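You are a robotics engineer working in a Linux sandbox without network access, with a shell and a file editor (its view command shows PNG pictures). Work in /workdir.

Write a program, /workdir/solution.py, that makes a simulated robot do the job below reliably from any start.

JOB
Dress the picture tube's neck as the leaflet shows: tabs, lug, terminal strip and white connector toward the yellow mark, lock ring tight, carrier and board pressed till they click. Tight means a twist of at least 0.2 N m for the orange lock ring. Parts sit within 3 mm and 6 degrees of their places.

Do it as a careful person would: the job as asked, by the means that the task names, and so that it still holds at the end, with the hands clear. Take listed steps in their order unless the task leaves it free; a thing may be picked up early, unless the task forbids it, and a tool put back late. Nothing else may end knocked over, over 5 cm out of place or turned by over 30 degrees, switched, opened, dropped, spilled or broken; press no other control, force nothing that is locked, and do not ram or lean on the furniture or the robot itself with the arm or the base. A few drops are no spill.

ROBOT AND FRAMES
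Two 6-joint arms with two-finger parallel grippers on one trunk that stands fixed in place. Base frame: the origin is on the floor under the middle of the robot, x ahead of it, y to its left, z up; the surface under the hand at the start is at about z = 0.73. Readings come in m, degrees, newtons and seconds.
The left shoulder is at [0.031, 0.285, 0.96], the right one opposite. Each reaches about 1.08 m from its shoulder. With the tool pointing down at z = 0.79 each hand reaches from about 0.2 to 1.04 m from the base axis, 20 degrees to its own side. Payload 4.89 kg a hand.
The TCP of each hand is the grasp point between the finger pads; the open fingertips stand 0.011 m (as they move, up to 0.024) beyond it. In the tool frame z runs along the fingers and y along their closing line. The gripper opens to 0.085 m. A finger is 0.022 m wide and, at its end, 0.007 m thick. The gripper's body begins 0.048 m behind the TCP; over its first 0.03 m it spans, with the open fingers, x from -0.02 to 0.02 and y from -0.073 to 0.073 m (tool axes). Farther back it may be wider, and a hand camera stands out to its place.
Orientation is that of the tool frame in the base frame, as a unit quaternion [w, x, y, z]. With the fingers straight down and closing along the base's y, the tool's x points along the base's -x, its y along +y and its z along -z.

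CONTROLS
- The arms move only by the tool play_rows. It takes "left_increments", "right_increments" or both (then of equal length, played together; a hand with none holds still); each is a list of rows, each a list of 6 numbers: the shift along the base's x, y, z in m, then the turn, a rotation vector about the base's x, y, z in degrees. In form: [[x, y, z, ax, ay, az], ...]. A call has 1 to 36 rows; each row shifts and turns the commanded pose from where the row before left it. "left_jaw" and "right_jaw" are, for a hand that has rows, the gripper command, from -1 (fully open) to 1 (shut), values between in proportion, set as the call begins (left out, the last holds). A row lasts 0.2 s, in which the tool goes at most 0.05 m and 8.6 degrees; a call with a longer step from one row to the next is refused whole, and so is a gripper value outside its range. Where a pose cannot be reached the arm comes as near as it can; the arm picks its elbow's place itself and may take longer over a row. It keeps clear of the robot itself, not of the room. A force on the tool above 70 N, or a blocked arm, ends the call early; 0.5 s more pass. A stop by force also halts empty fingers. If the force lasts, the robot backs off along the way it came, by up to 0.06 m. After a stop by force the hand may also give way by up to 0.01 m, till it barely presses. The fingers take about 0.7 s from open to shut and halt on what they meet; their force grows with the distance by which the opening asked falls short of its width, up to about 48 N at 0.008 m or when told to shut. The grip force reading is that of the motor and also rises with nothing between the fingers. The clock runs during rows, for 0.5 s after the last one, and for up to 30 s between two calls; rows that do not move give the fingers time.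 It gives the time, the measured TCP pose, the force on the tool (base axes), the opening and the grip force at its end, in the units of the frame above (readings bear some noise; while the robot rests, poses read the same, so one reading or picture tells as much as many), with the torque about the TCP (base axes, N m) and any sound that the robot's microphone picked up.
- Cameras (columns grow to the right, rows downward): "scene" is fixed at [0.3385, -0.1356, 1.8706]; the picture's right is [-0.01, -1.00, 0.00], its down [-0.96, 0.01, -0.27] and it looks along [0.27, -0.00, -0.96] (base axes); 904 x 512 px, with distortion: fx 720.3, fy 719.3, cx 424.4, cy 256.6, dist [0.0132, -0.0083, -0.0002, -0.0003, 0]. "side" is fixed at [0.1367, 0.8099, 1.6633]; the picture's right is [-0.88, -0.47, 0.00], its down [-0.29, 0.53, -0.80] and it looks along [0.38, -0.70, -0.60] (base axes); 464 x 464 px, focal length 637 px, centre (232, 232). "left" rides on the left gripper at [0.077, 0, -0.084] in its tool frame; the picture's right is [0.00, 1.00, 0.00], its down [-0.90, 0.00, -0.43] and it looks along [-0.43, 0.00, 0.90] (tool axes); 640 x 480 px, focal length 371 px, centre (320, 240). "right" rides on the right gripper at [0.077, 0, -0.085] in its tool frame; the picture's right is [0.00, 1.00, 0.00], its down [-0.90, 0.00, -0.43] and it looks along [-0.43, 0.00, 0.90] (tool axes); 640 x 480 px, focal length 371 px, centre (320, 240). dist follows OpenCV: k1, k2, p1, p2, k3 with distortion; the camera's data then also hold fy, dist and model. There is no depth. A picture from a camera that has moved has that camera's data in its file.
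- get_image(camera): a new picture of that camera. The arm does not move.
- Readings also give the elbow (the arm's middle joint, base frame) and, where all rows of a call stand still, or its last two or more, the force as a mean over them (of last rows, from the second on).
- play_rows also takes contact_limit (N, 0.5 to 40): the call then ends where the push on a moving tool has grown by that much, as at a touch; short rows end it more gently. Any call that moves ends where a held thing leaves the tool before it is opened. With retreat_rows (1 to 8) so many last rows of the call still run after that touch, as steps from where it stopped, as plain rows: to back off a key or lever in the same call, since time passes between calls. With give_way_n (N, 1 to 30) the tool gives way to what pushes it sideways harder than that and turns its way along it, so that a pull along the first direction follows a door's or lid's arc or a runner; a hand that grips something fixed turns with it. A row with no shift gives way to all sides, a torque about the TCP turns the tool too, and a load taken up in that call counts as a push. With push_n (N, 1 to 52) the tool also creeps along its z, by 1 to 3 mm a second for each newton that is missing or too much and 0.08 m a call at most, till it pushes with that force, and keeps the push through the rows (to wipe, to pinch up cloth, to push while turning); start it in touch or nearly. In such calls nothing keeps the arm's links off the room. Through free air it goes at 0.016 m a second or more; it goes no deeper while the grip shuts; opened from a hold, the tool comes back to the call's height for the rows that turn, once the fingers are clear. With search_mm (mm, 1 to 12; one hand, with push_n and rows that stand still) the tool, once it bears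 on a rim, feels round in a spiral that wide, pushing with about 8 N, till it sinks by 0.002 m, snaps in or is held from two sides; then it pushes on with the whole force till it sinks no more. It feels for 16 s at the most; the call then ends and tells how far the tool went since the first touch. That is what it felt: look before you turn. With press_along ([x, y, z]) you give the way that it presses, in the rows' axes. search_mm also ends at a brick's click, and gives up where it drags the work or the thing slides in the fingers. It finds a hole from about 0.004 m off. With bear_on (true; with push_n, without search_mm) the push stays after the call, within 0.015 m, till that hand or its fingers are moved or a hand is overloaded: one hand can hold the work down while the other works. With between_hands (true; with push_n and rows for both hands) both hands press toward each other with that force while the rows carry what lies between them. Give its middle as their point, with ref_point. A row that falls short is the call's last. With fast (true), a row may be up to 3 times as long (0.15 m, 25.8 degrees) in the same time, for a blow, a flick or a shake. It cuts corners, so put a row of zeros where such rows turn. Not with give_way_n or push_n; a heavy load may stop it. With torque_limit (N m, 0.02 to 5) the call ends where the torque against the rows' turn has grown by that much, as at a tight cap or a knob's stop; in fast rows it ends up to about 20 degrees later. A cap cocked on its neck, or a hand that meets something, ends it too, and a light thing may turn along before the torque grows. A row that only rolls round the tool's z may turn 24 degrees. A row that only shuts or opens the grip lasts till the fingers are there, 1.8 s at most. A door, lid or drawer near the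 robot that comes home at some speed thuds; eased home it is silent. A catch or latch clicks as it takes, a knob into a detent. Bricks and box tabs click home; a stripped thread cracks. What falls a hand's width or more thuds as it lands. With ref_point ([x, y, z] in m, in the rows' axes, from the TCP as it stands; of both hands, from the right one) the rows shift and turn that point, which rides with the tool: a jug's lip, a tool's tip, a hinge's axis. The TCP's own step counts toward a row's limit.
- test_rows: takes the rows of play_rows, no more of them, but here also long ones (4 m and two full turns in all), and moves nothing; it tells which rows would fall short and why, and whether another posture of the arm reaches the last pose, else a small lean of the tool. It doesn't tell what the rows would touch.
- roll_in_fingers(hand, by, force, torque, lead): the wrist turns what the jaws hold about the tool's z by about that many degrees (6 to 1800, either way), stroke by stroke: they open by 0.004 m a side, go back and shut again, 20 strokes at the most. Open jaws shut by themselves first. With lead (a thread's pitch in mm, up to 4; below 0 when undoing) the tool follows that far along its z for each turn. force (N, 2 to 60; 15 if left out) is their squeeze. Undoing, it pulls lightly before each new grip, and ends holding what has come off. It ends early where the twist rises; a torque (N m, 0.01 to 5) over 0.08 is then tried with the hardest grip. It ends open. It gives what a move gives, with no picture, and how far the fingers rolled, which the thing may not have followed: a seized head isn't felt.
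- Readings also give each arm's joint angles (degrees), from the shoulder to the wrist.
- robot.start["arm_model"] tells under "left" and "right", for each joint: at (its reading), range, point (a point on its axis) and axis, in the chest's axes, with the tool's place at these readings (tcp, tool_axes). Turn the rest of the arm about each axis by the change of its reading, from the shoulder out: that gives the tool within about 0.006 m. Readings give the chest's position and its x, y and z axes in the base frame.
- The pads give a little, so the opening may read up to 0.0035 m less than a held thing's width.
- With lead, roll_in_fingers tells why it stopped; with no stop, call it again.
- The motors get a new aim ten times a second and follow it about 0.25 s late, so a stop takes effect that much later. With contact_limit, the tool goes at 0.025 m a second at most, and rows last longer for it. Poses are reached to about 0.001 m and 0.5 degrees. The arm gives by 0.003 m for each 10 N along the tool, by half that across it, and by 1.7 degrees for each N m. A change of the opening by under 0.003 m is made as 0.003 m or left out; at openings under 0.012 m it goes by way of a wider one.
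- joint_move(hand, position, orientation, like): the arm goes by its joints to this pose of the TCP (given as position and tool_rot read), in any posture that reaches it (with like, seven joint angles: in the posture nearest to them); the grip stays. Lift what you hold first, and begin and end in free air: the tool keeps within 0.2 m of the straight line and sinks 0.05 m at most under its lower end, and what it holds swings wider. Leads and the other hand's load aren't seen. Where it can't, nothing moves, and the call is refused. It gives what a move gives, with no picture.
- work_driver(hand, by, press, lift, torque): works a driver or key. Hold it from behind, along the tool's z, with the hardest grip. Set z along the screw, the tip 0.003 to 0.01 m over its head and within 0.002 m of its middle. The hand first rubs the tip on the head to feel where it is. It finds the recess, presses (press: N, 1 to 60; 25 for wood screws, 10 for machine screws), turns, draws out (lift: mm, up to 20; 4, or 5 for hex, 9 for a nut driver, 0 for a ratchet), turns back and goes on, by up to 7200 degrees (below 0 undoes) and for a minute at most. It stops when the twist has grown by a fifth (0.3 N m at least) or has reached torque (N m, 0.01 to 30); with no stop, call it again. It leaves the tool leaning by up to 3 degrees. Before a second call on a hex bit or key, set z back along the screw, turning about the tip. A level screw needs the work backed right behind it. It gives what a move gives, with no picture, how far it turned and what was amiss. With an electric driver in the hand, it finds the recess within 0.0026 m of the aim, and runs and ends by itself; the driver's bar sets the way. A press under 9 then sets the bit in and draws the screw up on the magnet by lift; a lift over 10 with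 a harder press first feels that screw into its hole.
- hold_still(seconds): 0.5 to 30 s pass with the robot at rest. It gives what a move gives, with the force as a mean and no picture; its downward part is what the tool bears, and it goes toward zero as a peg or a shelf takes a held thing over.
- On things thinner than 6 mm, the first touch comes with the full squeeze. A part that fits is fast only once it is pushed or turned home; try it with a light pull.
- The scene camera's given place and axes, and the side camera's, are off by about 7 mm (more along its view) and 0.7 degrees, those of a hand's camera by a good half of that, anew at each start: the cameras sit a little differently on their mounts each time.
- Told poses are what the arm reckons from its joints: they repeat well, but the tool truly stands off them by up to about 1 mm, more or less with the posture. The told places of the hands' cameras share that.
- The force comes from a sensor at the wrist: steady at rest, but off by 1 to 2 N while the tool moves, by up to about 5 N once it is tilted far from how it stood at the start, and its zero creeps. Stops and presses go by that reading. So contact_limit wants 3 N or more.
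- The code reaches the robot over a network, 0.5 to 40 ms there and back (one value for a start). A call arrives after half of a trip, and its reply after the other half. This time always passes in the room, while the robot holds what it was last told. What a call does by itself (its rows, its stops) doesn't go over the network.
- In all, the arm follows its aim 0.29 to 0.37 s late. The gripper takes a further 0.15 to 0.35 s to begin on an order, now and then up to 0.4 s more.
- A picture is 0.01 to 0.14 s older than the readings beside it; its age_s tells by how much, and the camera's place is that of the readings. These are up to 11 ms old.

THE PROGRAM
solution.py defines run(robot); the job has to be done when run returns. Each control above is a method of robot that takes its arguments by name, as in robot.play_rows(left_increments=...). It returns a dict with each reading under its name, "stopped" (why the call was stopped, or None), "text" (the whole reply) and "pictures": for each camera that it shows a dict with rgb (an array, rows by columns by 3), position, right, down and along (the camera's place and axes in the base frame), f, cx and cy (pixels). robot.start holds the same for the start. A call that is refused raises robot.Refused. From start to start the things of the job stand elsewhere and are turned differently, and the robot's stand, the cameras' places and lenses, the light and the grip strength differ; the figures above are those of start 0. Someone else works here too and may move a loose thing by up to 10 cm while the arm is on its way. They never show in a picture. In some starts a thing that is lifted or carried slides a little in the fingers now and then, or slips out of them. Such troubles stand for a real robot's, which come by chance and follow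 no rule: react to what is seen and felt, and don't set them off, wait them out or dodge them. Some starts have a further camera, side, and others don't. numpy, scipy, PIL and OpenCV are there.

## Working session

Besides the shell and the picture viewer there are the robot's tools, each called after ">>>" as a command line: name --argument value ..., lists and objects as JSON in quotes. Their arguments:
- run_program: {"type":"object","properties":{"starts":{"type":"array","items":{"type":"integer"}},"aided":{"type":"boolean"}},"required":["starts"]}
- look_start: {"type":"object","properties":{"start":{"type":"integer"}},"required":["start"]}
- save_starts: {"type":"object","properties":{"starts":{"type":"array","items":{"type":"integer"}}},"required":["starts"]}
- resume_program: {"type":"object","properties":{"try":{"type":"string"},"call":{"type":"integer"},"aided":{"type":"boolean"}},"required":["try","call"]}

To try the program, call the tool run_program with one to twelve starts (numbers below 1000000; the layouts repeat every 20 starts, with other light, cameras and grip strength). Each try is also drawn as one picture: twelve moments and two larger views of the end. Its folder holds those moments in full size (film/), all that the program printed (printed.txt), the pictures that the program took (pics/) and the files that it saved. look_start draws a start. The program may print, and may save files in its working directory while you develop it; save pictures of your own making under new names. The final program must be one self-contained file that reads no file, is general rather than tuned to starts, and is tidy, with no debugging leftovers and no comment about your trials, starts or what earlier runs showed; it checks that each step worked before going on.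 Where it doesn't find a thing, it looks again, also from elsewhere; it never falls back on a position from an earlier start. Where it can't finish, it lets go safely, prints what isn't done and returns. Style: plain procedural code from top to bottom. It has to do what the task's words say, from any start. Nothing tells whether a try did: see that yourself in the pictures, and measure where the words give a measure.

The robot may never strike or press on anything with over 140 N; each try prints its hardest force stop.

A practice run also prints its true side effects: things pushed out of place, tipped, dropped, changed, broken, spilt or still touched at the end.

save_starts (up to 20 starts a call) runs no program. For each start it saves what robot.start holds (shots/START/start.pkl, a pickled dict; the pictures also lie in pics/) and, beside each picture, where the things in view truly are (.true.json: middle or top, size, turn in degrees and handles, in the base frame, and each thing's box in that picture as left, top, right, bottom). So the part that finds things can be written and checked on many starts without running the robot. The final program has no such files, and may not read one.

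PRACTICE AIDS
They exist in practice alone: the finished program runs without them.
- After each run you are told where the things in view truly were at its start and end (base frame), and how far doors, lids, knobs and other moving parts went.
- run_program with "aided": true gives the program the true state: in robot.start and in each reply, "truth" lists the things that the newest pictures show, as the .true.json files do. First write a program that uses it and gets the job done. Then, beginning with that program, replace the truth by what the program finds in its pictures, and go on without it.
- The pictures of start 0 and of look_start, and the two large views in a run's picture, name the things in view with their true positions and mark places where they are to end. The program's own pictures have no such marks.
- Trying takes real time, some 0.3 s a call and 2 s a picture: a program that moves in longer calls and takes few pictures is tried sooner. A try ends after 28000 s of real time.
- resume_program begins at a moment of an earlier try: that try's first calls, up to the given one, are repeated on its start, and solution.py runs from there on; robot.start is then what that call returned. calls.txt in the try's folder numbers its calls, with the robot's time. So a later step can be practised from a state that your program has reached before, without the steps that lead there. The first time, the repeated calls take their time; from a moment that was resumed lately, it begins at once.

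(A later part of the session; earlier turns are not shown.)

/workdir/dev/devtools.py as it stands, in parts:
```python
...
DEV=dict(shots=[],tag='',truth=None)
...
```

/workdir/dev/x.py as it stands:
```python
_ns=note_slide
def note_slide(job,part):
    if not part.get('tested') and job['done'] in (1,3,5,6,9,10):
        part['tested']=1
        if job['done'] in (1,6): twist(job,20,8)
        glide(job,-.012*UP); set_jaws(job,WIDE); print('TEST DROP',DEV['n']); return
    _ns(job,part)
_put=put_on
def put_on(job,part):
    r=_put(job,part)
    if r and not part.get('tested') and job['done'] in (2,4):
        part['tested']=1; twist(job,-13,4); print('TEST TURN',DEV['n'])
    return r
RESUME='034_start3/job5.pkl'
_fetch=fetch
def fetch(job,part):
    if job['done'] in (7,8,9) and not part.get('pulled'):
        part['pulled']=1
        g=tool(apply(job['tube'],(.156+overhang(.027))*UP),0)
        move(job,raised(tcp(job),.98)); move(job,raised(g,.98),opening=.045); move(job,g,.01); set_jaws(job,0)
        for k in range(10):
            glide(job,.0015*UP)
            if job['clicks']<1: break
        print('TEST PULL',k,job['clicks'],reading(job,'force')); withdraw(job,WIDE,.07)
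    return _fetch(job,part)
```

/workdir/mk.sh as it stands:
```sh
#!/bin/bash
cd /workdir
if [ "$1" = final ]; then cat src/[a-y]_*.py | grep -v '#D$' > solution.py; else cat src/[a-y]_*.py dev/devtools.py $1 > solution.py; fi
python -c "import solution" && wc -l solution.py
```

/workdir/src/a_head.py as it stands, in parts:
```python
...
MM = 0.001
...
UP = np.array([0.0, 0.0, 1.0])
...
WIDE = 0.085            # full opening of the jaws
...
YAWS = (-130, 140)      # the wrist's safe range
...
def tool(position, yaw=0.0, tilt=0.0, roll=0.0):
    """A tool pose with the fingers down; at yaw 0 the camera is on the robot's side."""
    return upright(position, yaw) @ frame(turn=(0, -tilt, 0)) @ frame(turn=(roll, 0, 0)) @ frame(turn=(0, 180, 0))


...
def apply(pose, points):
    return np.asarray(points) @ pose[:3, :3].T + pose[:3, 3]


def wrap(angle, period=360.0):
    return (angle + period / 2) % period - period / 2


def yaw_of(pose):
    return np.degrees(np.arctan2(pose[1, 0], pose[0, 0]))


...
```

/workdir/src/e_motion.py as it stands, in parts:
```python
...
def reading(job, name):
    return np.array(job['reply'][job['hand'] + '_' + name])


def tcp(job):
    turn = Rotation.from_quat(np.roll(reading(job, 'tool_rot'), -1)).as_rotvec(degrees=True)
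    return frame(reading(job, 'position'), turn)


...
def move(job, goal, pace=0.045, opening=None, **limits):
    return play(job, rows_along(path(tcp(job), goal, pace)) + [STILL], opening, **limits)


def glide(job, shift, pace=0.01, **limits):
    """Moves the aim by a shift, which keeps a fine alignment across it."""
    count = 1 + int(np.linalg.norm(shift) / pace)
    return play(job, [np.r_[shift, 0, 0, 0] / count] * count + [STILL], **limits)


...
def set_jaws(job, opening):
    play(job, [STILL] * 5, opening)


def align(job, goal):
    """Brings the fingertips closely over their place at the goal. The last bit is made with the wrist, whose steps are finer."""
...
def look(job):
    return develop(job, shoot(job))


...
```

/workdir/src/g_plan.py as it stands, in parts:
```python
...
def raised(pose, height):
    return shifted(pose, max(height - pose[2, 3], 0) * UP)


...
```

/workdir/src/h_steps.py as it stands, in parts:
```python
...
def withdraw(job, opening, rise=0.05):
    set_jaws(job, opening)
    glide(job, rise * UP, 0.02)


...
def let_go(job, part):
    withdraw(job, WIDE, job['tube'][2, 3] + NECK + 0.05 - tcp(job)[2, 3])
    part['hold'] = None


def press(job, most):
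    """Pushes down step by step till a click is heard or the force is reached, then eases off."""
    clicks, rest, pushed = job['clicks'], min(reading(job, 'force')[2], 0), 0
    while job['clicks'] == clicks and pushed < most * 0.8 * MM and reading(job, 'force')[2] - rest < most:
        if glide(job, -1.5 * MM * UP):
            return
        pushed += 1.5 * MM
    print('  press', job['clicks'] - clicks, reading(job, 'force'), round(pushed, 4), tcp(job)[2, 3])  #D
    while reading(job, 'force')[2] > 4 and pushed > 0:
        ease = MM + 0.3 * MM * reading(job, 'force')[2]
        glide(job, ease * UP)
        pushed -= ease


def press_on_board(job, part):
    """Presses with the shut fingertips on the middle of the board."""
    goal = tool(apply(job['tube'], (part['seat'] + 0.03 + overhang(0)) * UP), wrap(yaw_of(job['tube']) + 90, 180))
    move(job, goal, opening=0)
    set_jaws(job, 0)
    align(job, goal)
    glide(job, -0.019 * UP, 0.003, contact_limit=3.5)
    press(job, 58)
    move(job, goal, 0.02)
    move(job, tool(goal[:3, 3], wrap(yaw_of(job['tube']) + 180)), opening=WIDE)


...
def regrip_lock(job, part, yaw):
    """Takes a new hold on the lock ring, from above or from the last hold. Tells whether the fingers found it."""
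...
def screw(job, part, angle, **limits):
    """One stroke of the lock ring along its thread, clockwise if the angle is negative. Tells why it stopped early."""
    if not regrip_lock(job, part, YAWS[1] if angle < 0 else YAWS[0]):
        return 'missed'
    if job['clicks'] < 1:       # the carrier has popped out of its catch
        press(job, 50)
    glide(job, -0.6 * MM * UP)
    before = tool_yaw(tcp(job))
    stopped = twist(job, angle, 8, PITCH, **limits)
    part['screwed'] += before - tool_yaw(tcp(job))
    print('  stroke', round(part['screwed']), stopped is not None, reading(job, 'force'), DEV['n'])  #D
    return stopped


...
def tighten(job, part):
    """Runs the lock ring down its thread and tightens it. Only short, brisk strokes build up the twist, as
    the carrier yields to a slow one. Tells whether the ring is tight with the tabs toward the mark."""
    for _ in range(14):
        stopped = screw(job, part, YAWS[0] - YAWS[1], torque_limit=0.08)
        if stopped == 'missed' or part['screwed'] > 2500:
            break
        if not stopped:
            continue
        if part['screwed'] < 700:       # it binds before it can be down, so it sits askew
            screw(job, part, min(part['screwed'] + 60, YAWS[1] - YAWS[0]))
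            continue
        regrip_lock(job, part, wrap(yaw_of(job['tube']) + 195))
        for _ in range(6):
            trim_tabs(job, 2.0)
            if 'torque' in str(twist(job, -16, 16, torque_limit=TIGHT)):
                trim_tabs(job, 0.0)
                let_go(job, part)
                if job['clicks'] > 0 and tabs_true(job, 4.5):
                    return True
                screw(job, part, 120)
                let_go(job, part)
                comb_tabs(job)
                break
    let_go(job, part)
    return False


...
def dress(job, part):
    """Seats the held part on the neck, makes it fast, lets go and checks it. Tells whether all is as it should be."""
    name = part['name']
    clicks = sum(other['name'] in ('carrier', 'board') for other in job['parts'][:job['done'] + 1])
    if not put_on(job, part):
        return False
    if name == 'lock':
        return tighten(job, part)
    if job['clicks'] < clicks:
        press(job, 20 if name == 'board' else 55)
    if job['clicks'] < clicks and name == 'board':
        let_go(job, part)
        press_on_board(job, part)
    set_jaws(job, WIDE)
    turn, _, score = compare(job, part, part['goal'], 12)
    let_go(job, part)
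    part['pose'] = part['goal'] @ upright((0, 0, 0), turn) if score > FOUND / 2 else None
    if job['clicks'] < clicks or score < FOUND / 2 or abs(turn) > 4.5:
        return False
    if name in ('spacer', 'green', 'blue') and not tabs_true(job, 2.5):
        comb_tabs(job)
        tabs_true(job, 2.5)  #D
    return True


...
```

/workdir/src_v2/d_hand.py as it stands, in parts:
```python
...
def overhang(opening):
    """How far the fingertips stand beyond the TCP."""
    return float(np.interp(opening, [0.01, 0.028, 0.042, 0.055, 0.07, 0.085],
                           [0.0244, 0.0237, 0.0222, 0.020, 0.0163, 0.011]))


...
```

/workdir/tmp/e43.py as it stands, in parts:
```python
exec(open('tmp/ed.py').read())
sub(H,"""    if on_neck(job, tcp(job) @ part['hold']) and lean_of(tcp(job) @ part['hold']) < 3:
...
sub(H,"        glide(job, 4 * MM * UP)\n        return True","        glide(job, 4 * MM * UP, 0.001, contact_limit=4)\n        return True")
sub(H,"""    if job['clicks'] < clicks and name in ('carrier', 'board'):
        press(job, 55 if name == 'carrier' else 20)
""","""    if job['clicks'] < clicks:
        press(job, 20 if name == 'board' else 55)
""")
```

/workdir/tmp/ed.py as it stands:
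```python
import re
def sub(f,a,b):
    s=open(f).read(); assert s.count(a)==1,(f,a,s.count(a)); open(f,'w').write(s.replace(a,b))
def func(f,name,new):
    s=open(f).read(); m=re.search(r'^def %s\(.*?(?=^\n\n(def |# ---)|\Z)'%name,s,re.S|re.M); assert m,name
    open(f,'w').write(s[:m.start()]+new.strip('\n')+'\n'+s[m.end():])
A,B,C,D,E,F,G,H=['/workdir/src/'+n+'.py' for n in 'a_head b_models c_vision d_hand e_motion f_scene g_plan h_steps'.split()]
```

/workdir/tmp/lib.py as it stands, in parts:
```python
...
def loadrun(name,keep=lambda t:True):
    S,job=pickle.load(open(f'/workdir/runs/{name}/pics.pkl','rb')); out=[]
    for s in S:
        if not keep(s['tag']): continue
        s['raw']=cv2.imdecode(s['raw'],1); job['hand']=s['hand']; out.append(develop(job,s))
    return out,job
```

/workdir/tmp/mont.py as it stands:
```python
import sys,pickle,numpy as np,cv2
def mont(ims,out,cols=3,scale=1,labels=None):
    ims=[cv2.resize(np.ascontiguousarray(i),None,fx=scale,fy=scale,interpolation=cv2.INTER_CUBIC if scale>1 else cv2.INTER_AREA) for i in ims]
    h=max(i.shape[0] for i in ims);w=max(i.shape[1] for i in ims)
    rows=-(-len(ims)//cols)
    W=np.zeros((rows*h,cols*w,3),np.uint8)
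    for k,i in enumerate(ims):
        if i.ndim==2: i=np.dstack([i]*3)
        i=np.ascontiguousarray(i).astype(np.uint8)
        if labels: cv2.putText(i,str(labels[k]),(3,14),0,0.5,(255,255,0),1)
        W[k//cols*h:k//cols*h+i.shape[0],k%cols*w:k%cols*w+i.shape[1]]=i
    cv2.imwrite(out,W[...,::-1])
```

```bash
cd /workdir && grep -v 'comb\|plan cost\|inspect' runs/036_start3/printed.txt | cut -c1-120 | sed -n 8,90p
```

```text
  turn spacer -0.0 seen [-0.  -0.4 -1. ] belief 0.58 err E[ 0.   0.7 -0. ] 0.0 tilt 0/0
  tabs [7.9] yaw 0 TRUE [8]
  tabs [0.9] yaw 0 TRUE [1]
STEP 6 green call 76 t 664 cpu 11
  take green yaw 25 lean 0 off [ 0.4 -0.2  0.2] 
TEST DROP 105
  turn green 31.2 seen [-0.2  0.3 -3. ] belief 0.11 err E[ 1.2  0.7 45.3] 40.7 tilt 0/25
  loose [('green', None)]
  on tube green 0.46 E[0.1 0.3 3.5] 2.3 tilt 20/25
  take green yaw 13 lean 20 off [-0.4 -0.7 -0.8] 
  turn green -1.2 seen [-0.9 -0.   1. ] belief 0.61 err E[-0.5  0.8  0.3] 0.0 tilt 1/5
  down green 1.3 [0.7 1.2 0. ]
  turn green -1.3 seen [-0.6 -0.3  1. ] belief 0.72 err E[-0.6  0.8 -0. ] -0.2 tilt 0/0
  tabs [ 1.  -0.9] yaw 0 TRUE [1, -1]
STEP 7 spacer call 156 t 778 cpu 24
   >> 165 ['heard: pop']
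TEST PULL 4 0 [ 0.4  1.  -1.6]
  take spacer yaw 4 lean 0 off [ 0.5  0.6 -0.6] 
  turn spacer -0.0 seen [-0.4 -0.1  1. ] belief 0.07 err E[-0.7  0.6  0.2] -0.0 tilt 0/0
  down spacer 3.1 [1.6 1.2 0. ]
  press 1 [-3.3  1.2 15. ] 0.009 0.8972
  turn spacer -0.0 seen [-0.4 -0.4  1. ] belief 0.58 err E[ 0.   0.7 -0. ] -0.0 tilt 0/0
  tabs [4.2 2.6] yaw 0 TRUE [4, 2]
  tabs [-0.5 -0.3] yaw 0 TRUE [-1, -1]
STEP 8 blue call 236 t 885 cpu 25
   >> 245 ['heard: pop']
TEST PULL 4 0 [ 1.3 -0.2 -0.9]
  take blue yaw -35 lean 0 off [-0.1  0.4 -0.2] 
  turn blue -0.2 seen [-1.1 -0.2  1. ] belief 0.7 err E[-0.5  0.1  1. ] -0.2 tilt 0/0
  turn blue -0.2 seen [-1.1 -0.2  1. ] belief 0.7 err E[-0.5  0.1  1. ] -0.2 tilt 0/0
  turn blue 0.4 seen [ 0.4 -0.3 -1. ] belief 0.66 err E[-0.6  0.6  1.5] -0.3 tilt 0/0
  down blue 2.4 [0.6 0.6 1.3]
  press 1 [-3.3 -1.1 19.6] 0.0105 0.902
  turn blue 0.5 seen [-0.2  0.1  1. ] belief 0.76 err E[-0.6  0.6 -0. ] -0.4 tilt 0/0
  tabs [1.  0.3 0.8] yaw 0 TRUE [1, 0, 1]
STEP 9 lock call 302 t 965 cpu 26
   >> 311 ['heard: pop']
TEST PULL 4 0 [-2.9  0.4 -0.6]
  take lock yaw 3 lean 0 off [ 0.2 -0.3 -0.8] 
TEST DROP 335
  loose [('lock', None)]
  on tube lock 0.71 E[0.5 0.9 0.5] -0.0 tilt 0/0
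  take lock yaw -2 lean 0 off [-0.5  0.  -0. ] 
  down lock 6.0 [0.6 0.6 0. ]
  press 0 [-2.8 -0.8 29.1] 0.0405 0.8843
  stroke 270 False [3.9 3.3 2.2] 403
  press 1 [-3.5 -2.8 27.5] 0.0345 0.8893
  stroke 540 False [4.1 4.2 0.5] 434
  stroke 810 False [ 0.3  0.9 -0.5] 440
  stroke 1080 False [ 1.6  0.4 -0.4] 452
  stroke 1317 True [ 0.5  0.3 -0.9] 462
  tabs [  nan   nan -34.9] yaw 15 TRUE [103, 215, -35] carrier -133 rel -9 z 0.889
  tabs [ nan  nan -2.1] yaw 52 TRUE [135, 248, -3] carrier -101 rel -5 z 0.889
  tabs [ nan  nan -0.4] yaw 56 TRUE [137, 250, -1] carrier -99 rel -3 z 0.889
  tabs [ nan  nan -2.4] yaw 43 TRUE [135, 248, -2] carrier -101 rel -14 z 0.889
  tabs [nan nan 2.5] yaw 47 TRUE [139, 252, 2] carrier -96 rel -15 z 0.889
  tabs [nan nan -2.] yaw 31 TRUE [135, 248, -2] carrier -101 rel -26 z 0.889
  tabs [nan nan 2.2] yaw 35 TRUE [139, 252, 1] carrier -97 rel -26 z 0.889
  tabs [nan nan 0.4] yaw 23 TRUE [138, 251, 0] carrier -98 rel -37 z 0.889
  tabs [nan nan 1.9] yaw 0 TRUE [138, 251, 1] carrier -98 rel -37 z 0.889
  stroke 1197 False [4.1 1.7 2.6] 501
  stroke 1269 True [1.5 1.8 0.6] 535
  tabs [ nan  nan -1.8] yaw 15 TRUE [149, 262, -1] carrier -87 rel -8 z 0.889
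  tabs [nan nan 1.9] yaw 19 TRUE [152, 265, 2] carrier -84 rel -8 z 0.889
  tabs [ nan  nan -2.1] yaw 3 TRUE [148, 261, -2] carrier -88 rel -20 z 0.889
  tabs [nan nan  2.] yaw 7 TRUE [152, 265, 2] carrier -84 rel -20 z 0.889
  tabs [ nan  nan -3.1] yaw -9 TRUE [147, 260, -3] carrier -88 rel -28 z 0.889
  tabs [nan nan 1.5] yaw -4 TRUE [152, 265, 2] carrier -84 rel -27 z 0.889
  tabs [nan nan -1.] yaw -16 TRUE [150, 263, -1] carrier -86 rel -35 z 0.889
  tabs [nan nan 0.3] yaw 0 TRUE [150, 263, 0] carrier -86 rel -34 z 0.889
  stroke 1149 False [4.5 1.  1.8] 575
  stroke 1237 True [1.  1.1 0.3] 607
  tabs [nan nan  2.] yaw 15 TRUE [157, 270, 2] carrier -79 rel -8 z 0.889
  tabs [ nan  nan -2.6] yaw -1 TRUE [153, 265, -2] carrier -83 rel -20 z 0.889
  tabs [nan nan 2.4] yaw 3 TRUE [157, 270, 2] carrier -79 rel -20 z 0.889
  tabs [ nan  nan -3.5] yaw -13 TRUE [151, 264, -3] carrier -85 rel -30 z 0.889
  tabs [nan nan 1.9] yaw -7 TRUE [156, 269, 2] carrier -79 rel -31 z 0.889
  tabs [nan nan 1.2] yaw -13 TRUE [155, 268, 1] carrier -80 rel -37 z 0.889
  tabs [nan nan 1.5] yaw 0 TRUE [156, 269, 2] carrier -80 rel -36 z 0.889
  stroke 1117 False [4.2 1.9 2. ] 640
  stroke 1199 True [ 1.5  0.6 -0.7] 661
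  tabs [ nan  nan -2.5] yaw 15 TRUE [163, -84, -2] carrier -73 rel -5 z 0.889
  tabs [nan nan 1.9] yaw 19 TRUE [167, -80, 2] carrier -69 rel -4 z 0.889
```

```bash
cd /workdir && cat > tmp/e44.py <<'EOF'
exec(open('tmp/ed.py').read())
func(H,'press','''
def press(job, most):
    """Pushes down step by step till a click is heard, the force is reached or the fingers slide, then eases off."""
    clicks, rest, floor, pushed = job['clicks'], min(reading(job, 'force')[2], 0), tcp(job)[2, 3] - 0.01, 0
    while job['clicks'] == clicks and pushed < most * MM and reading(job, 'force')[2] - rest < most and tcp(job)[2, 3] > floor:
        if glide(job, -1.5 * MM * UP):
            return
        pushed += 1.5 * MM
    print('  press', job['clicks'] - clicks, reading(job, 'force'), round(pushed, 4), 'sank', round(floor + .01 - tcp(job)[2, 3], 4))  #D
    while reading(job, 'force')[2] > 4 and pushed > 0:
        ease = MM + 0.3 * MM * reading(job, 'force')[2]
        glide(job, ease * UP)
        pushed -= ease
''')
func(H,'press_on_board','''
def press_on_top(job, part):
    """Lets go of a part and presses on it with the fingertips: on the board's middle, or to both sides of the neck."""
    opening, turn = (0, 90) if part['name'] == 'board' else (0.031, 0)
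    goal = tool(apply(job['tube'], (part['seat'] + 0.03 + overhang(opening)) * UP), wrap(yaw_of(job['tube']) + turn, 180))
    let_go(job, part)
    move(job, raised(goal, tcp(job)[2, 3]))
    move(job, goal, 0.015)
    set_jaws(job, opening)
    align(job, goal)
    glide(job, -0.03 * UP, 0.003, contact_limit=3.5)
    press(job, 58)
    move(job, goal, 0.02)
    move(job, tool(goal[:3, 3], wrap(yaw_of(job['tube']) + 180)), opening=WIDE)
''')
sub(H,"""    if job['clicks'] < clicks:
        press(job, 20 if name == 'board' else 55)
    if job['clicks'] < clicks and name == 'board':
        let_go(job, part)
        press_on_board(job, part)
""","""    if job['clicks'] < clicks and name in ('carrier', 'board'):
        press(job, 55 if name == 'carrier' else 20)
    if job['clicks'] < clicks:
        press_on_top(job, part)
""")
sub(H,"""    if not regrip_lock(job, part, YAWS[1] if angle < 0 else YAWS[0]):
        return 'missed'
    if job['clicks'] < 1:       # the carrier has popped out of its catch
        press(job, 50)
""","""    if job['clicks'] < 1:       # the carrier has popped out of its catch
        press_on_top(job, part)
    if not regrip_lock(job, part, YAWS[1] if angle < 0 else YAWS[0]):
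        return 'missed'
""")
EOF
python tmp/e44.py; sed -i "s#RESUME='034_start3/job5.pkl'#RESUME='036_start3/job9.pkl'#" dev/x.py; ./mk.sh dev/x.py; grep -h ' press ' runs/02[01]*/printed.txt | cut -c1-70 | head -50 | paste - - 
```

```text
1606 solution.py
  press 1 [-2.2 -1.1 12.2] 0.006 0.8839	  press 0 [-3.7 -1.  20.3] 0.009 0.9408
  press 1 [-7.2 -2.7 33.4] 0.0165 0.9492	  press 1 [-5.6 -3.6 18. ] 0.009 0.8866
  press 0 [-4.7 -1.9 21. ] 0.0105 0.9376	  press 1 [-8.4 -3.8 31.4] 0.0165 0.9488
  press 1 [-8.1 -3.3 32.4] 0.0165 0.8853	  press 0 [-3.8 -1.2 21.2] 0.0105 0.9372
  press 1 [-5.  -1.6 21.7] 0.012 0.9492	  press 1 [-3.7 -2.3 17.7] 0.009 0.8866
  press 1 [-1.3 -2.4 19.6] 0.0105 0.9359	  press 1 [-6.7 -2.4 24.4] 0.012 0.8862
  press 1 [-3.2  0.6 18.7] 0.0105 0.9365	  press 1 [-4.9 -2.  17.8] 0.009 0.8864
  press 0 [-1.4  0.  20.8] 0.0105 0.9367	  press 1 [-5.7 -2.2 31.2] 0.0165 0.949
  press 1 [-5.2 -2.  19.3] 0.009 0.8855	  press 0 [-3.2  1.2 21.9] 0.0105 0.9369
  press 1 [-5.5 -2.  22.4] 0.012 0.9496	  press 1 [-3.5 -1.2 18.8] 0.009 0.8865
  press 0 [-4.3 -1.7 20.4] 0.009 0.9381	  press 1 [-6.4 -2.5 22.8] 0.012 0.9489
  press 1 [-5.1 -1.9 20.4] 0.0105 0.887	  press 0 [-7.1 -4.4 21.7] 0.0105 0.939
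  press 1 [-5.5 -2.5 21.8] 0.012 0.9497	  press 1 [-5.5 -2.6 24.1] 0.012 0.8856
  press 0 [-3.4 -2.6 21.6] 0.0105 0.9369	  press 1 [-7.4 -3.2 32.3] 0.0165 0.949
  press 1 [-5.5 -2.7 24.2] 0.012 0.8858	  press 1 [-4.4 -4.3 16.5] 0.009 0.9371
  press 1 [-6.3 -1.7 21.9] 0.0105 0.885	  press 0 [-3.4 -1.3 21. ] 0.009 0.9355
  press 1 [-6.4 -2.3 29.6] 0.015 0.9495	  press 1 [-1.8 -1.8 16.7] 0.009 0.8864
  press 0 [-1.3 -1.7 21.2] 0.0105 0.9384	  press 1 [-5.8 -3.1 25.4] 0.0135 0.9498
  press 1 [-7.5 -3.  27.5] 0.015 0.8845	  press 0 [-3.9 -1.2 20.7] 0.009 0.9366
  press 1 [-6.1 -2.9 27.8] 0.0135 0.9488	  press 1 [-5.2 -1.5 18.4] 0.009 0.8871
  press 0 [-4.6 -1.7 20.8] 0.0105 0.9374	  press 1 [-6.1 -2.4 26.4] 0.0135 0.949
  press 1 [-3.7 -3.4 26.7] 0.0135 0.8852	  press 1 [-5.2 -1.3 17.8] 0.009 0.9379
```

>>> resume_program --try "036_start3" --call 655 --aided true

```text
start 3: the program ran to its end; ended at 1779 s after 509 calls; force stops 0; side effects: none; picture: runs/037_start3/film.png
truly, at the start (base frame, m): black degaussing coil middle [0.825, -0.44, 0.742], turned 162.0 degrees; copper deflection yoke middle [0.76, 0.005, 0.752], turned -20.0 degrees; steel clamp band middle [0.596, 0.03, 0.756], turned -130.0 degrees; red magnet ring middle [0.677, -0.322, 0.754], turned -40.0 degrees; white spacer ring middle [0.599, 0.103, 0.754], turned -90.0 degrees; green magnet ring middle [0.675, 0.024, 0.754], turned -65.0 degrees; white spacer ring middle [0.681, -0.393, 0.754], turned -90.0 degrees; blue magnet ring middle [0.594, -0.313, 0.754], turned -125.0 degrees; black ring carrier middle [0.681, 0.103, 0.771], turned 90.0 degrees; orange lock ring middle [0.599, -0.393, 0.757], turned 90.0 degrees; green neck board middle [0.585, -0.031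, 0.74], turned 146.0 degrees; folded teal t-shirt middle [0.533, 0.383, 0.759], turned -89.0 degrees
truly, at the end (base frame, m): black degaussing coil middle [0.681, -0.145, 0.777], turned 88.0 degrees; copper deflection yoke middle [0.68, -0.144, 0.833], turned -159.0 degrees; steel clamp band middle [0.679, -0.141, 0.849], turned -159.0 degrees; red magnet ring middle [0.676, -0.15, 0.861], turned -34.0 degrees; white spacer ring middle [0.68, -0.146, 0.866], turned -55.0 degrees; green magnet ring middle [0.677, -0.152, 0.871], turned -25.0 degrees; white spacer ring middle [0.681, -0.393, 0.754], turned -90.0 degrees; blue magnet ring middle [0.594, -0.313, 0.754], turned -125.0 degrees; black ring carrier middle [0.68, -0.145, 0.874], turned 156.0 degrees; orange lock ring middle [0.68, -0.145, 0.891], turned -98.0 degrees; green neck board middle [0.585, -0.031, 0.74], turned 146.0 degrees; folded teal t-shirt middle [0.533, 0.383, 0.759], turned -89.0 degrees; folded teal t-shirt middle [0.541, 0.386, 0.739], turned -91.0 degrees
STEP 9 lock call None t 962 cpu 1
   >> 9 ['heard: pop']
TEST PULL 4 0 [ 0.7  0.3 -0.7]
  inspect lock right E[0.4 0.1 0.6] -0.0 tilt 0/0 [0.68, 0.71] [(0.811, 53), (0.811, -3)]
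  plan cost 0.02 0.06 [-0.    -0.     0.024]
  take lock yaw 7 lean 0 off [ 0.3 -0.4  0.4] 
TEST DROP 39
  loose [('lock', None)]
  on tube lock 0.72 E[0.2 0.1 0.5] -0.0 tilt 0/0
  take lock yaw 1 lean 0 off [-0.3  0.7 -0. ] 
  down lock 5.9 [0.8 0.7 0.1]
  press 0 [-9.5 -3.7 59.8] 0.0315 sank 0.0024
   >> 108 ['stopped in row 2 (right hand): the held thing left the tool; the commanded pose is now the measured ']
  stroke 270 False [ 1.4 -2.6  2.6] 122
  press 0 [-11.1  -5.8  59.6] 0.03 sank 0.0012
   >> 157 ['stopped in row 2 (right hand): the held thing left the tool; the commanded pose is now the measured ']
  stroke 540 False [1.4 0.5 2.4] 170
  press 0 [-10.4  -3.7  59.6] 0.03 sank 0.0007
   >> 204 ['stopped in row 2 (right hand): the held thing left the tool; the commanded pose is now the measured ']
  stroke 810 False [1.5 0.3 3. ] 212
  press 0 [-10.4  -3.4  59.8] 0.03 sank 0.0009
   >> 244 ['stopped in row 2 (right hand): the held thing left the tool; the commanded pose is now the measured ']
  stroke 1080 False [1.1 0.5 2.7] 252
  press 0 [-8.6 -3.2 61.1] 0.0315 sank 0.0016
   >> 288 ['stopped in row 2 (right hand): the held thing left the tool; the commanded pose is now the measured ']
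  stroke 1350 False [ 0.4 -0.1  3.5] 302
  press 0 [-10.6  -2.9  59.6] 0.03 sank 0.0008
   >> 332 ['stopped in row 2 (right hand): the held thing left the tool; the commanded pose is now the measured ']
  stroke 1620 False [0.9 2.  0. ] 339
  press 0 [-10.7  -2.8  59.6] 0.03 sank 0.0008
   >> 372 ['stopped in row 3 (right hand): the held thing left the tool; the commanded pose is now the measured ']
  stroke 1890 False [0.8 1.1 2. ] 380
  press 0 [-8.6  0.6 59.1] 0.03 sank 0.0008
   >> 410 ['stopped in row 2 (right hand): the held thing left the tool; the commanded pose is now the measured ']
  stroke 2160 False [0.6 1.1 1.5] 423
  press 0 [-11.3  -1.   59.2] 0.03 sank 0.0007
   >> 453 ['stopped in row 2 (right hand): the held thing left the tool; the commanded pose is now the measured ']
  stroke 2431 False [ 0.8 -1.1  0.3] 461
  press 0 [-10.1  -0.8  59.1] 0.03 sank 0.0009
   >> 496 ['stopped in row 2 (right hand): the held thing left the tool; the commanded pose is now the measured ']
  stroke 2701 False [1.3 1.3 0.6] 505
Not fitted as the leaflet shows: lock, board
real 1291 cpu 10
.
```

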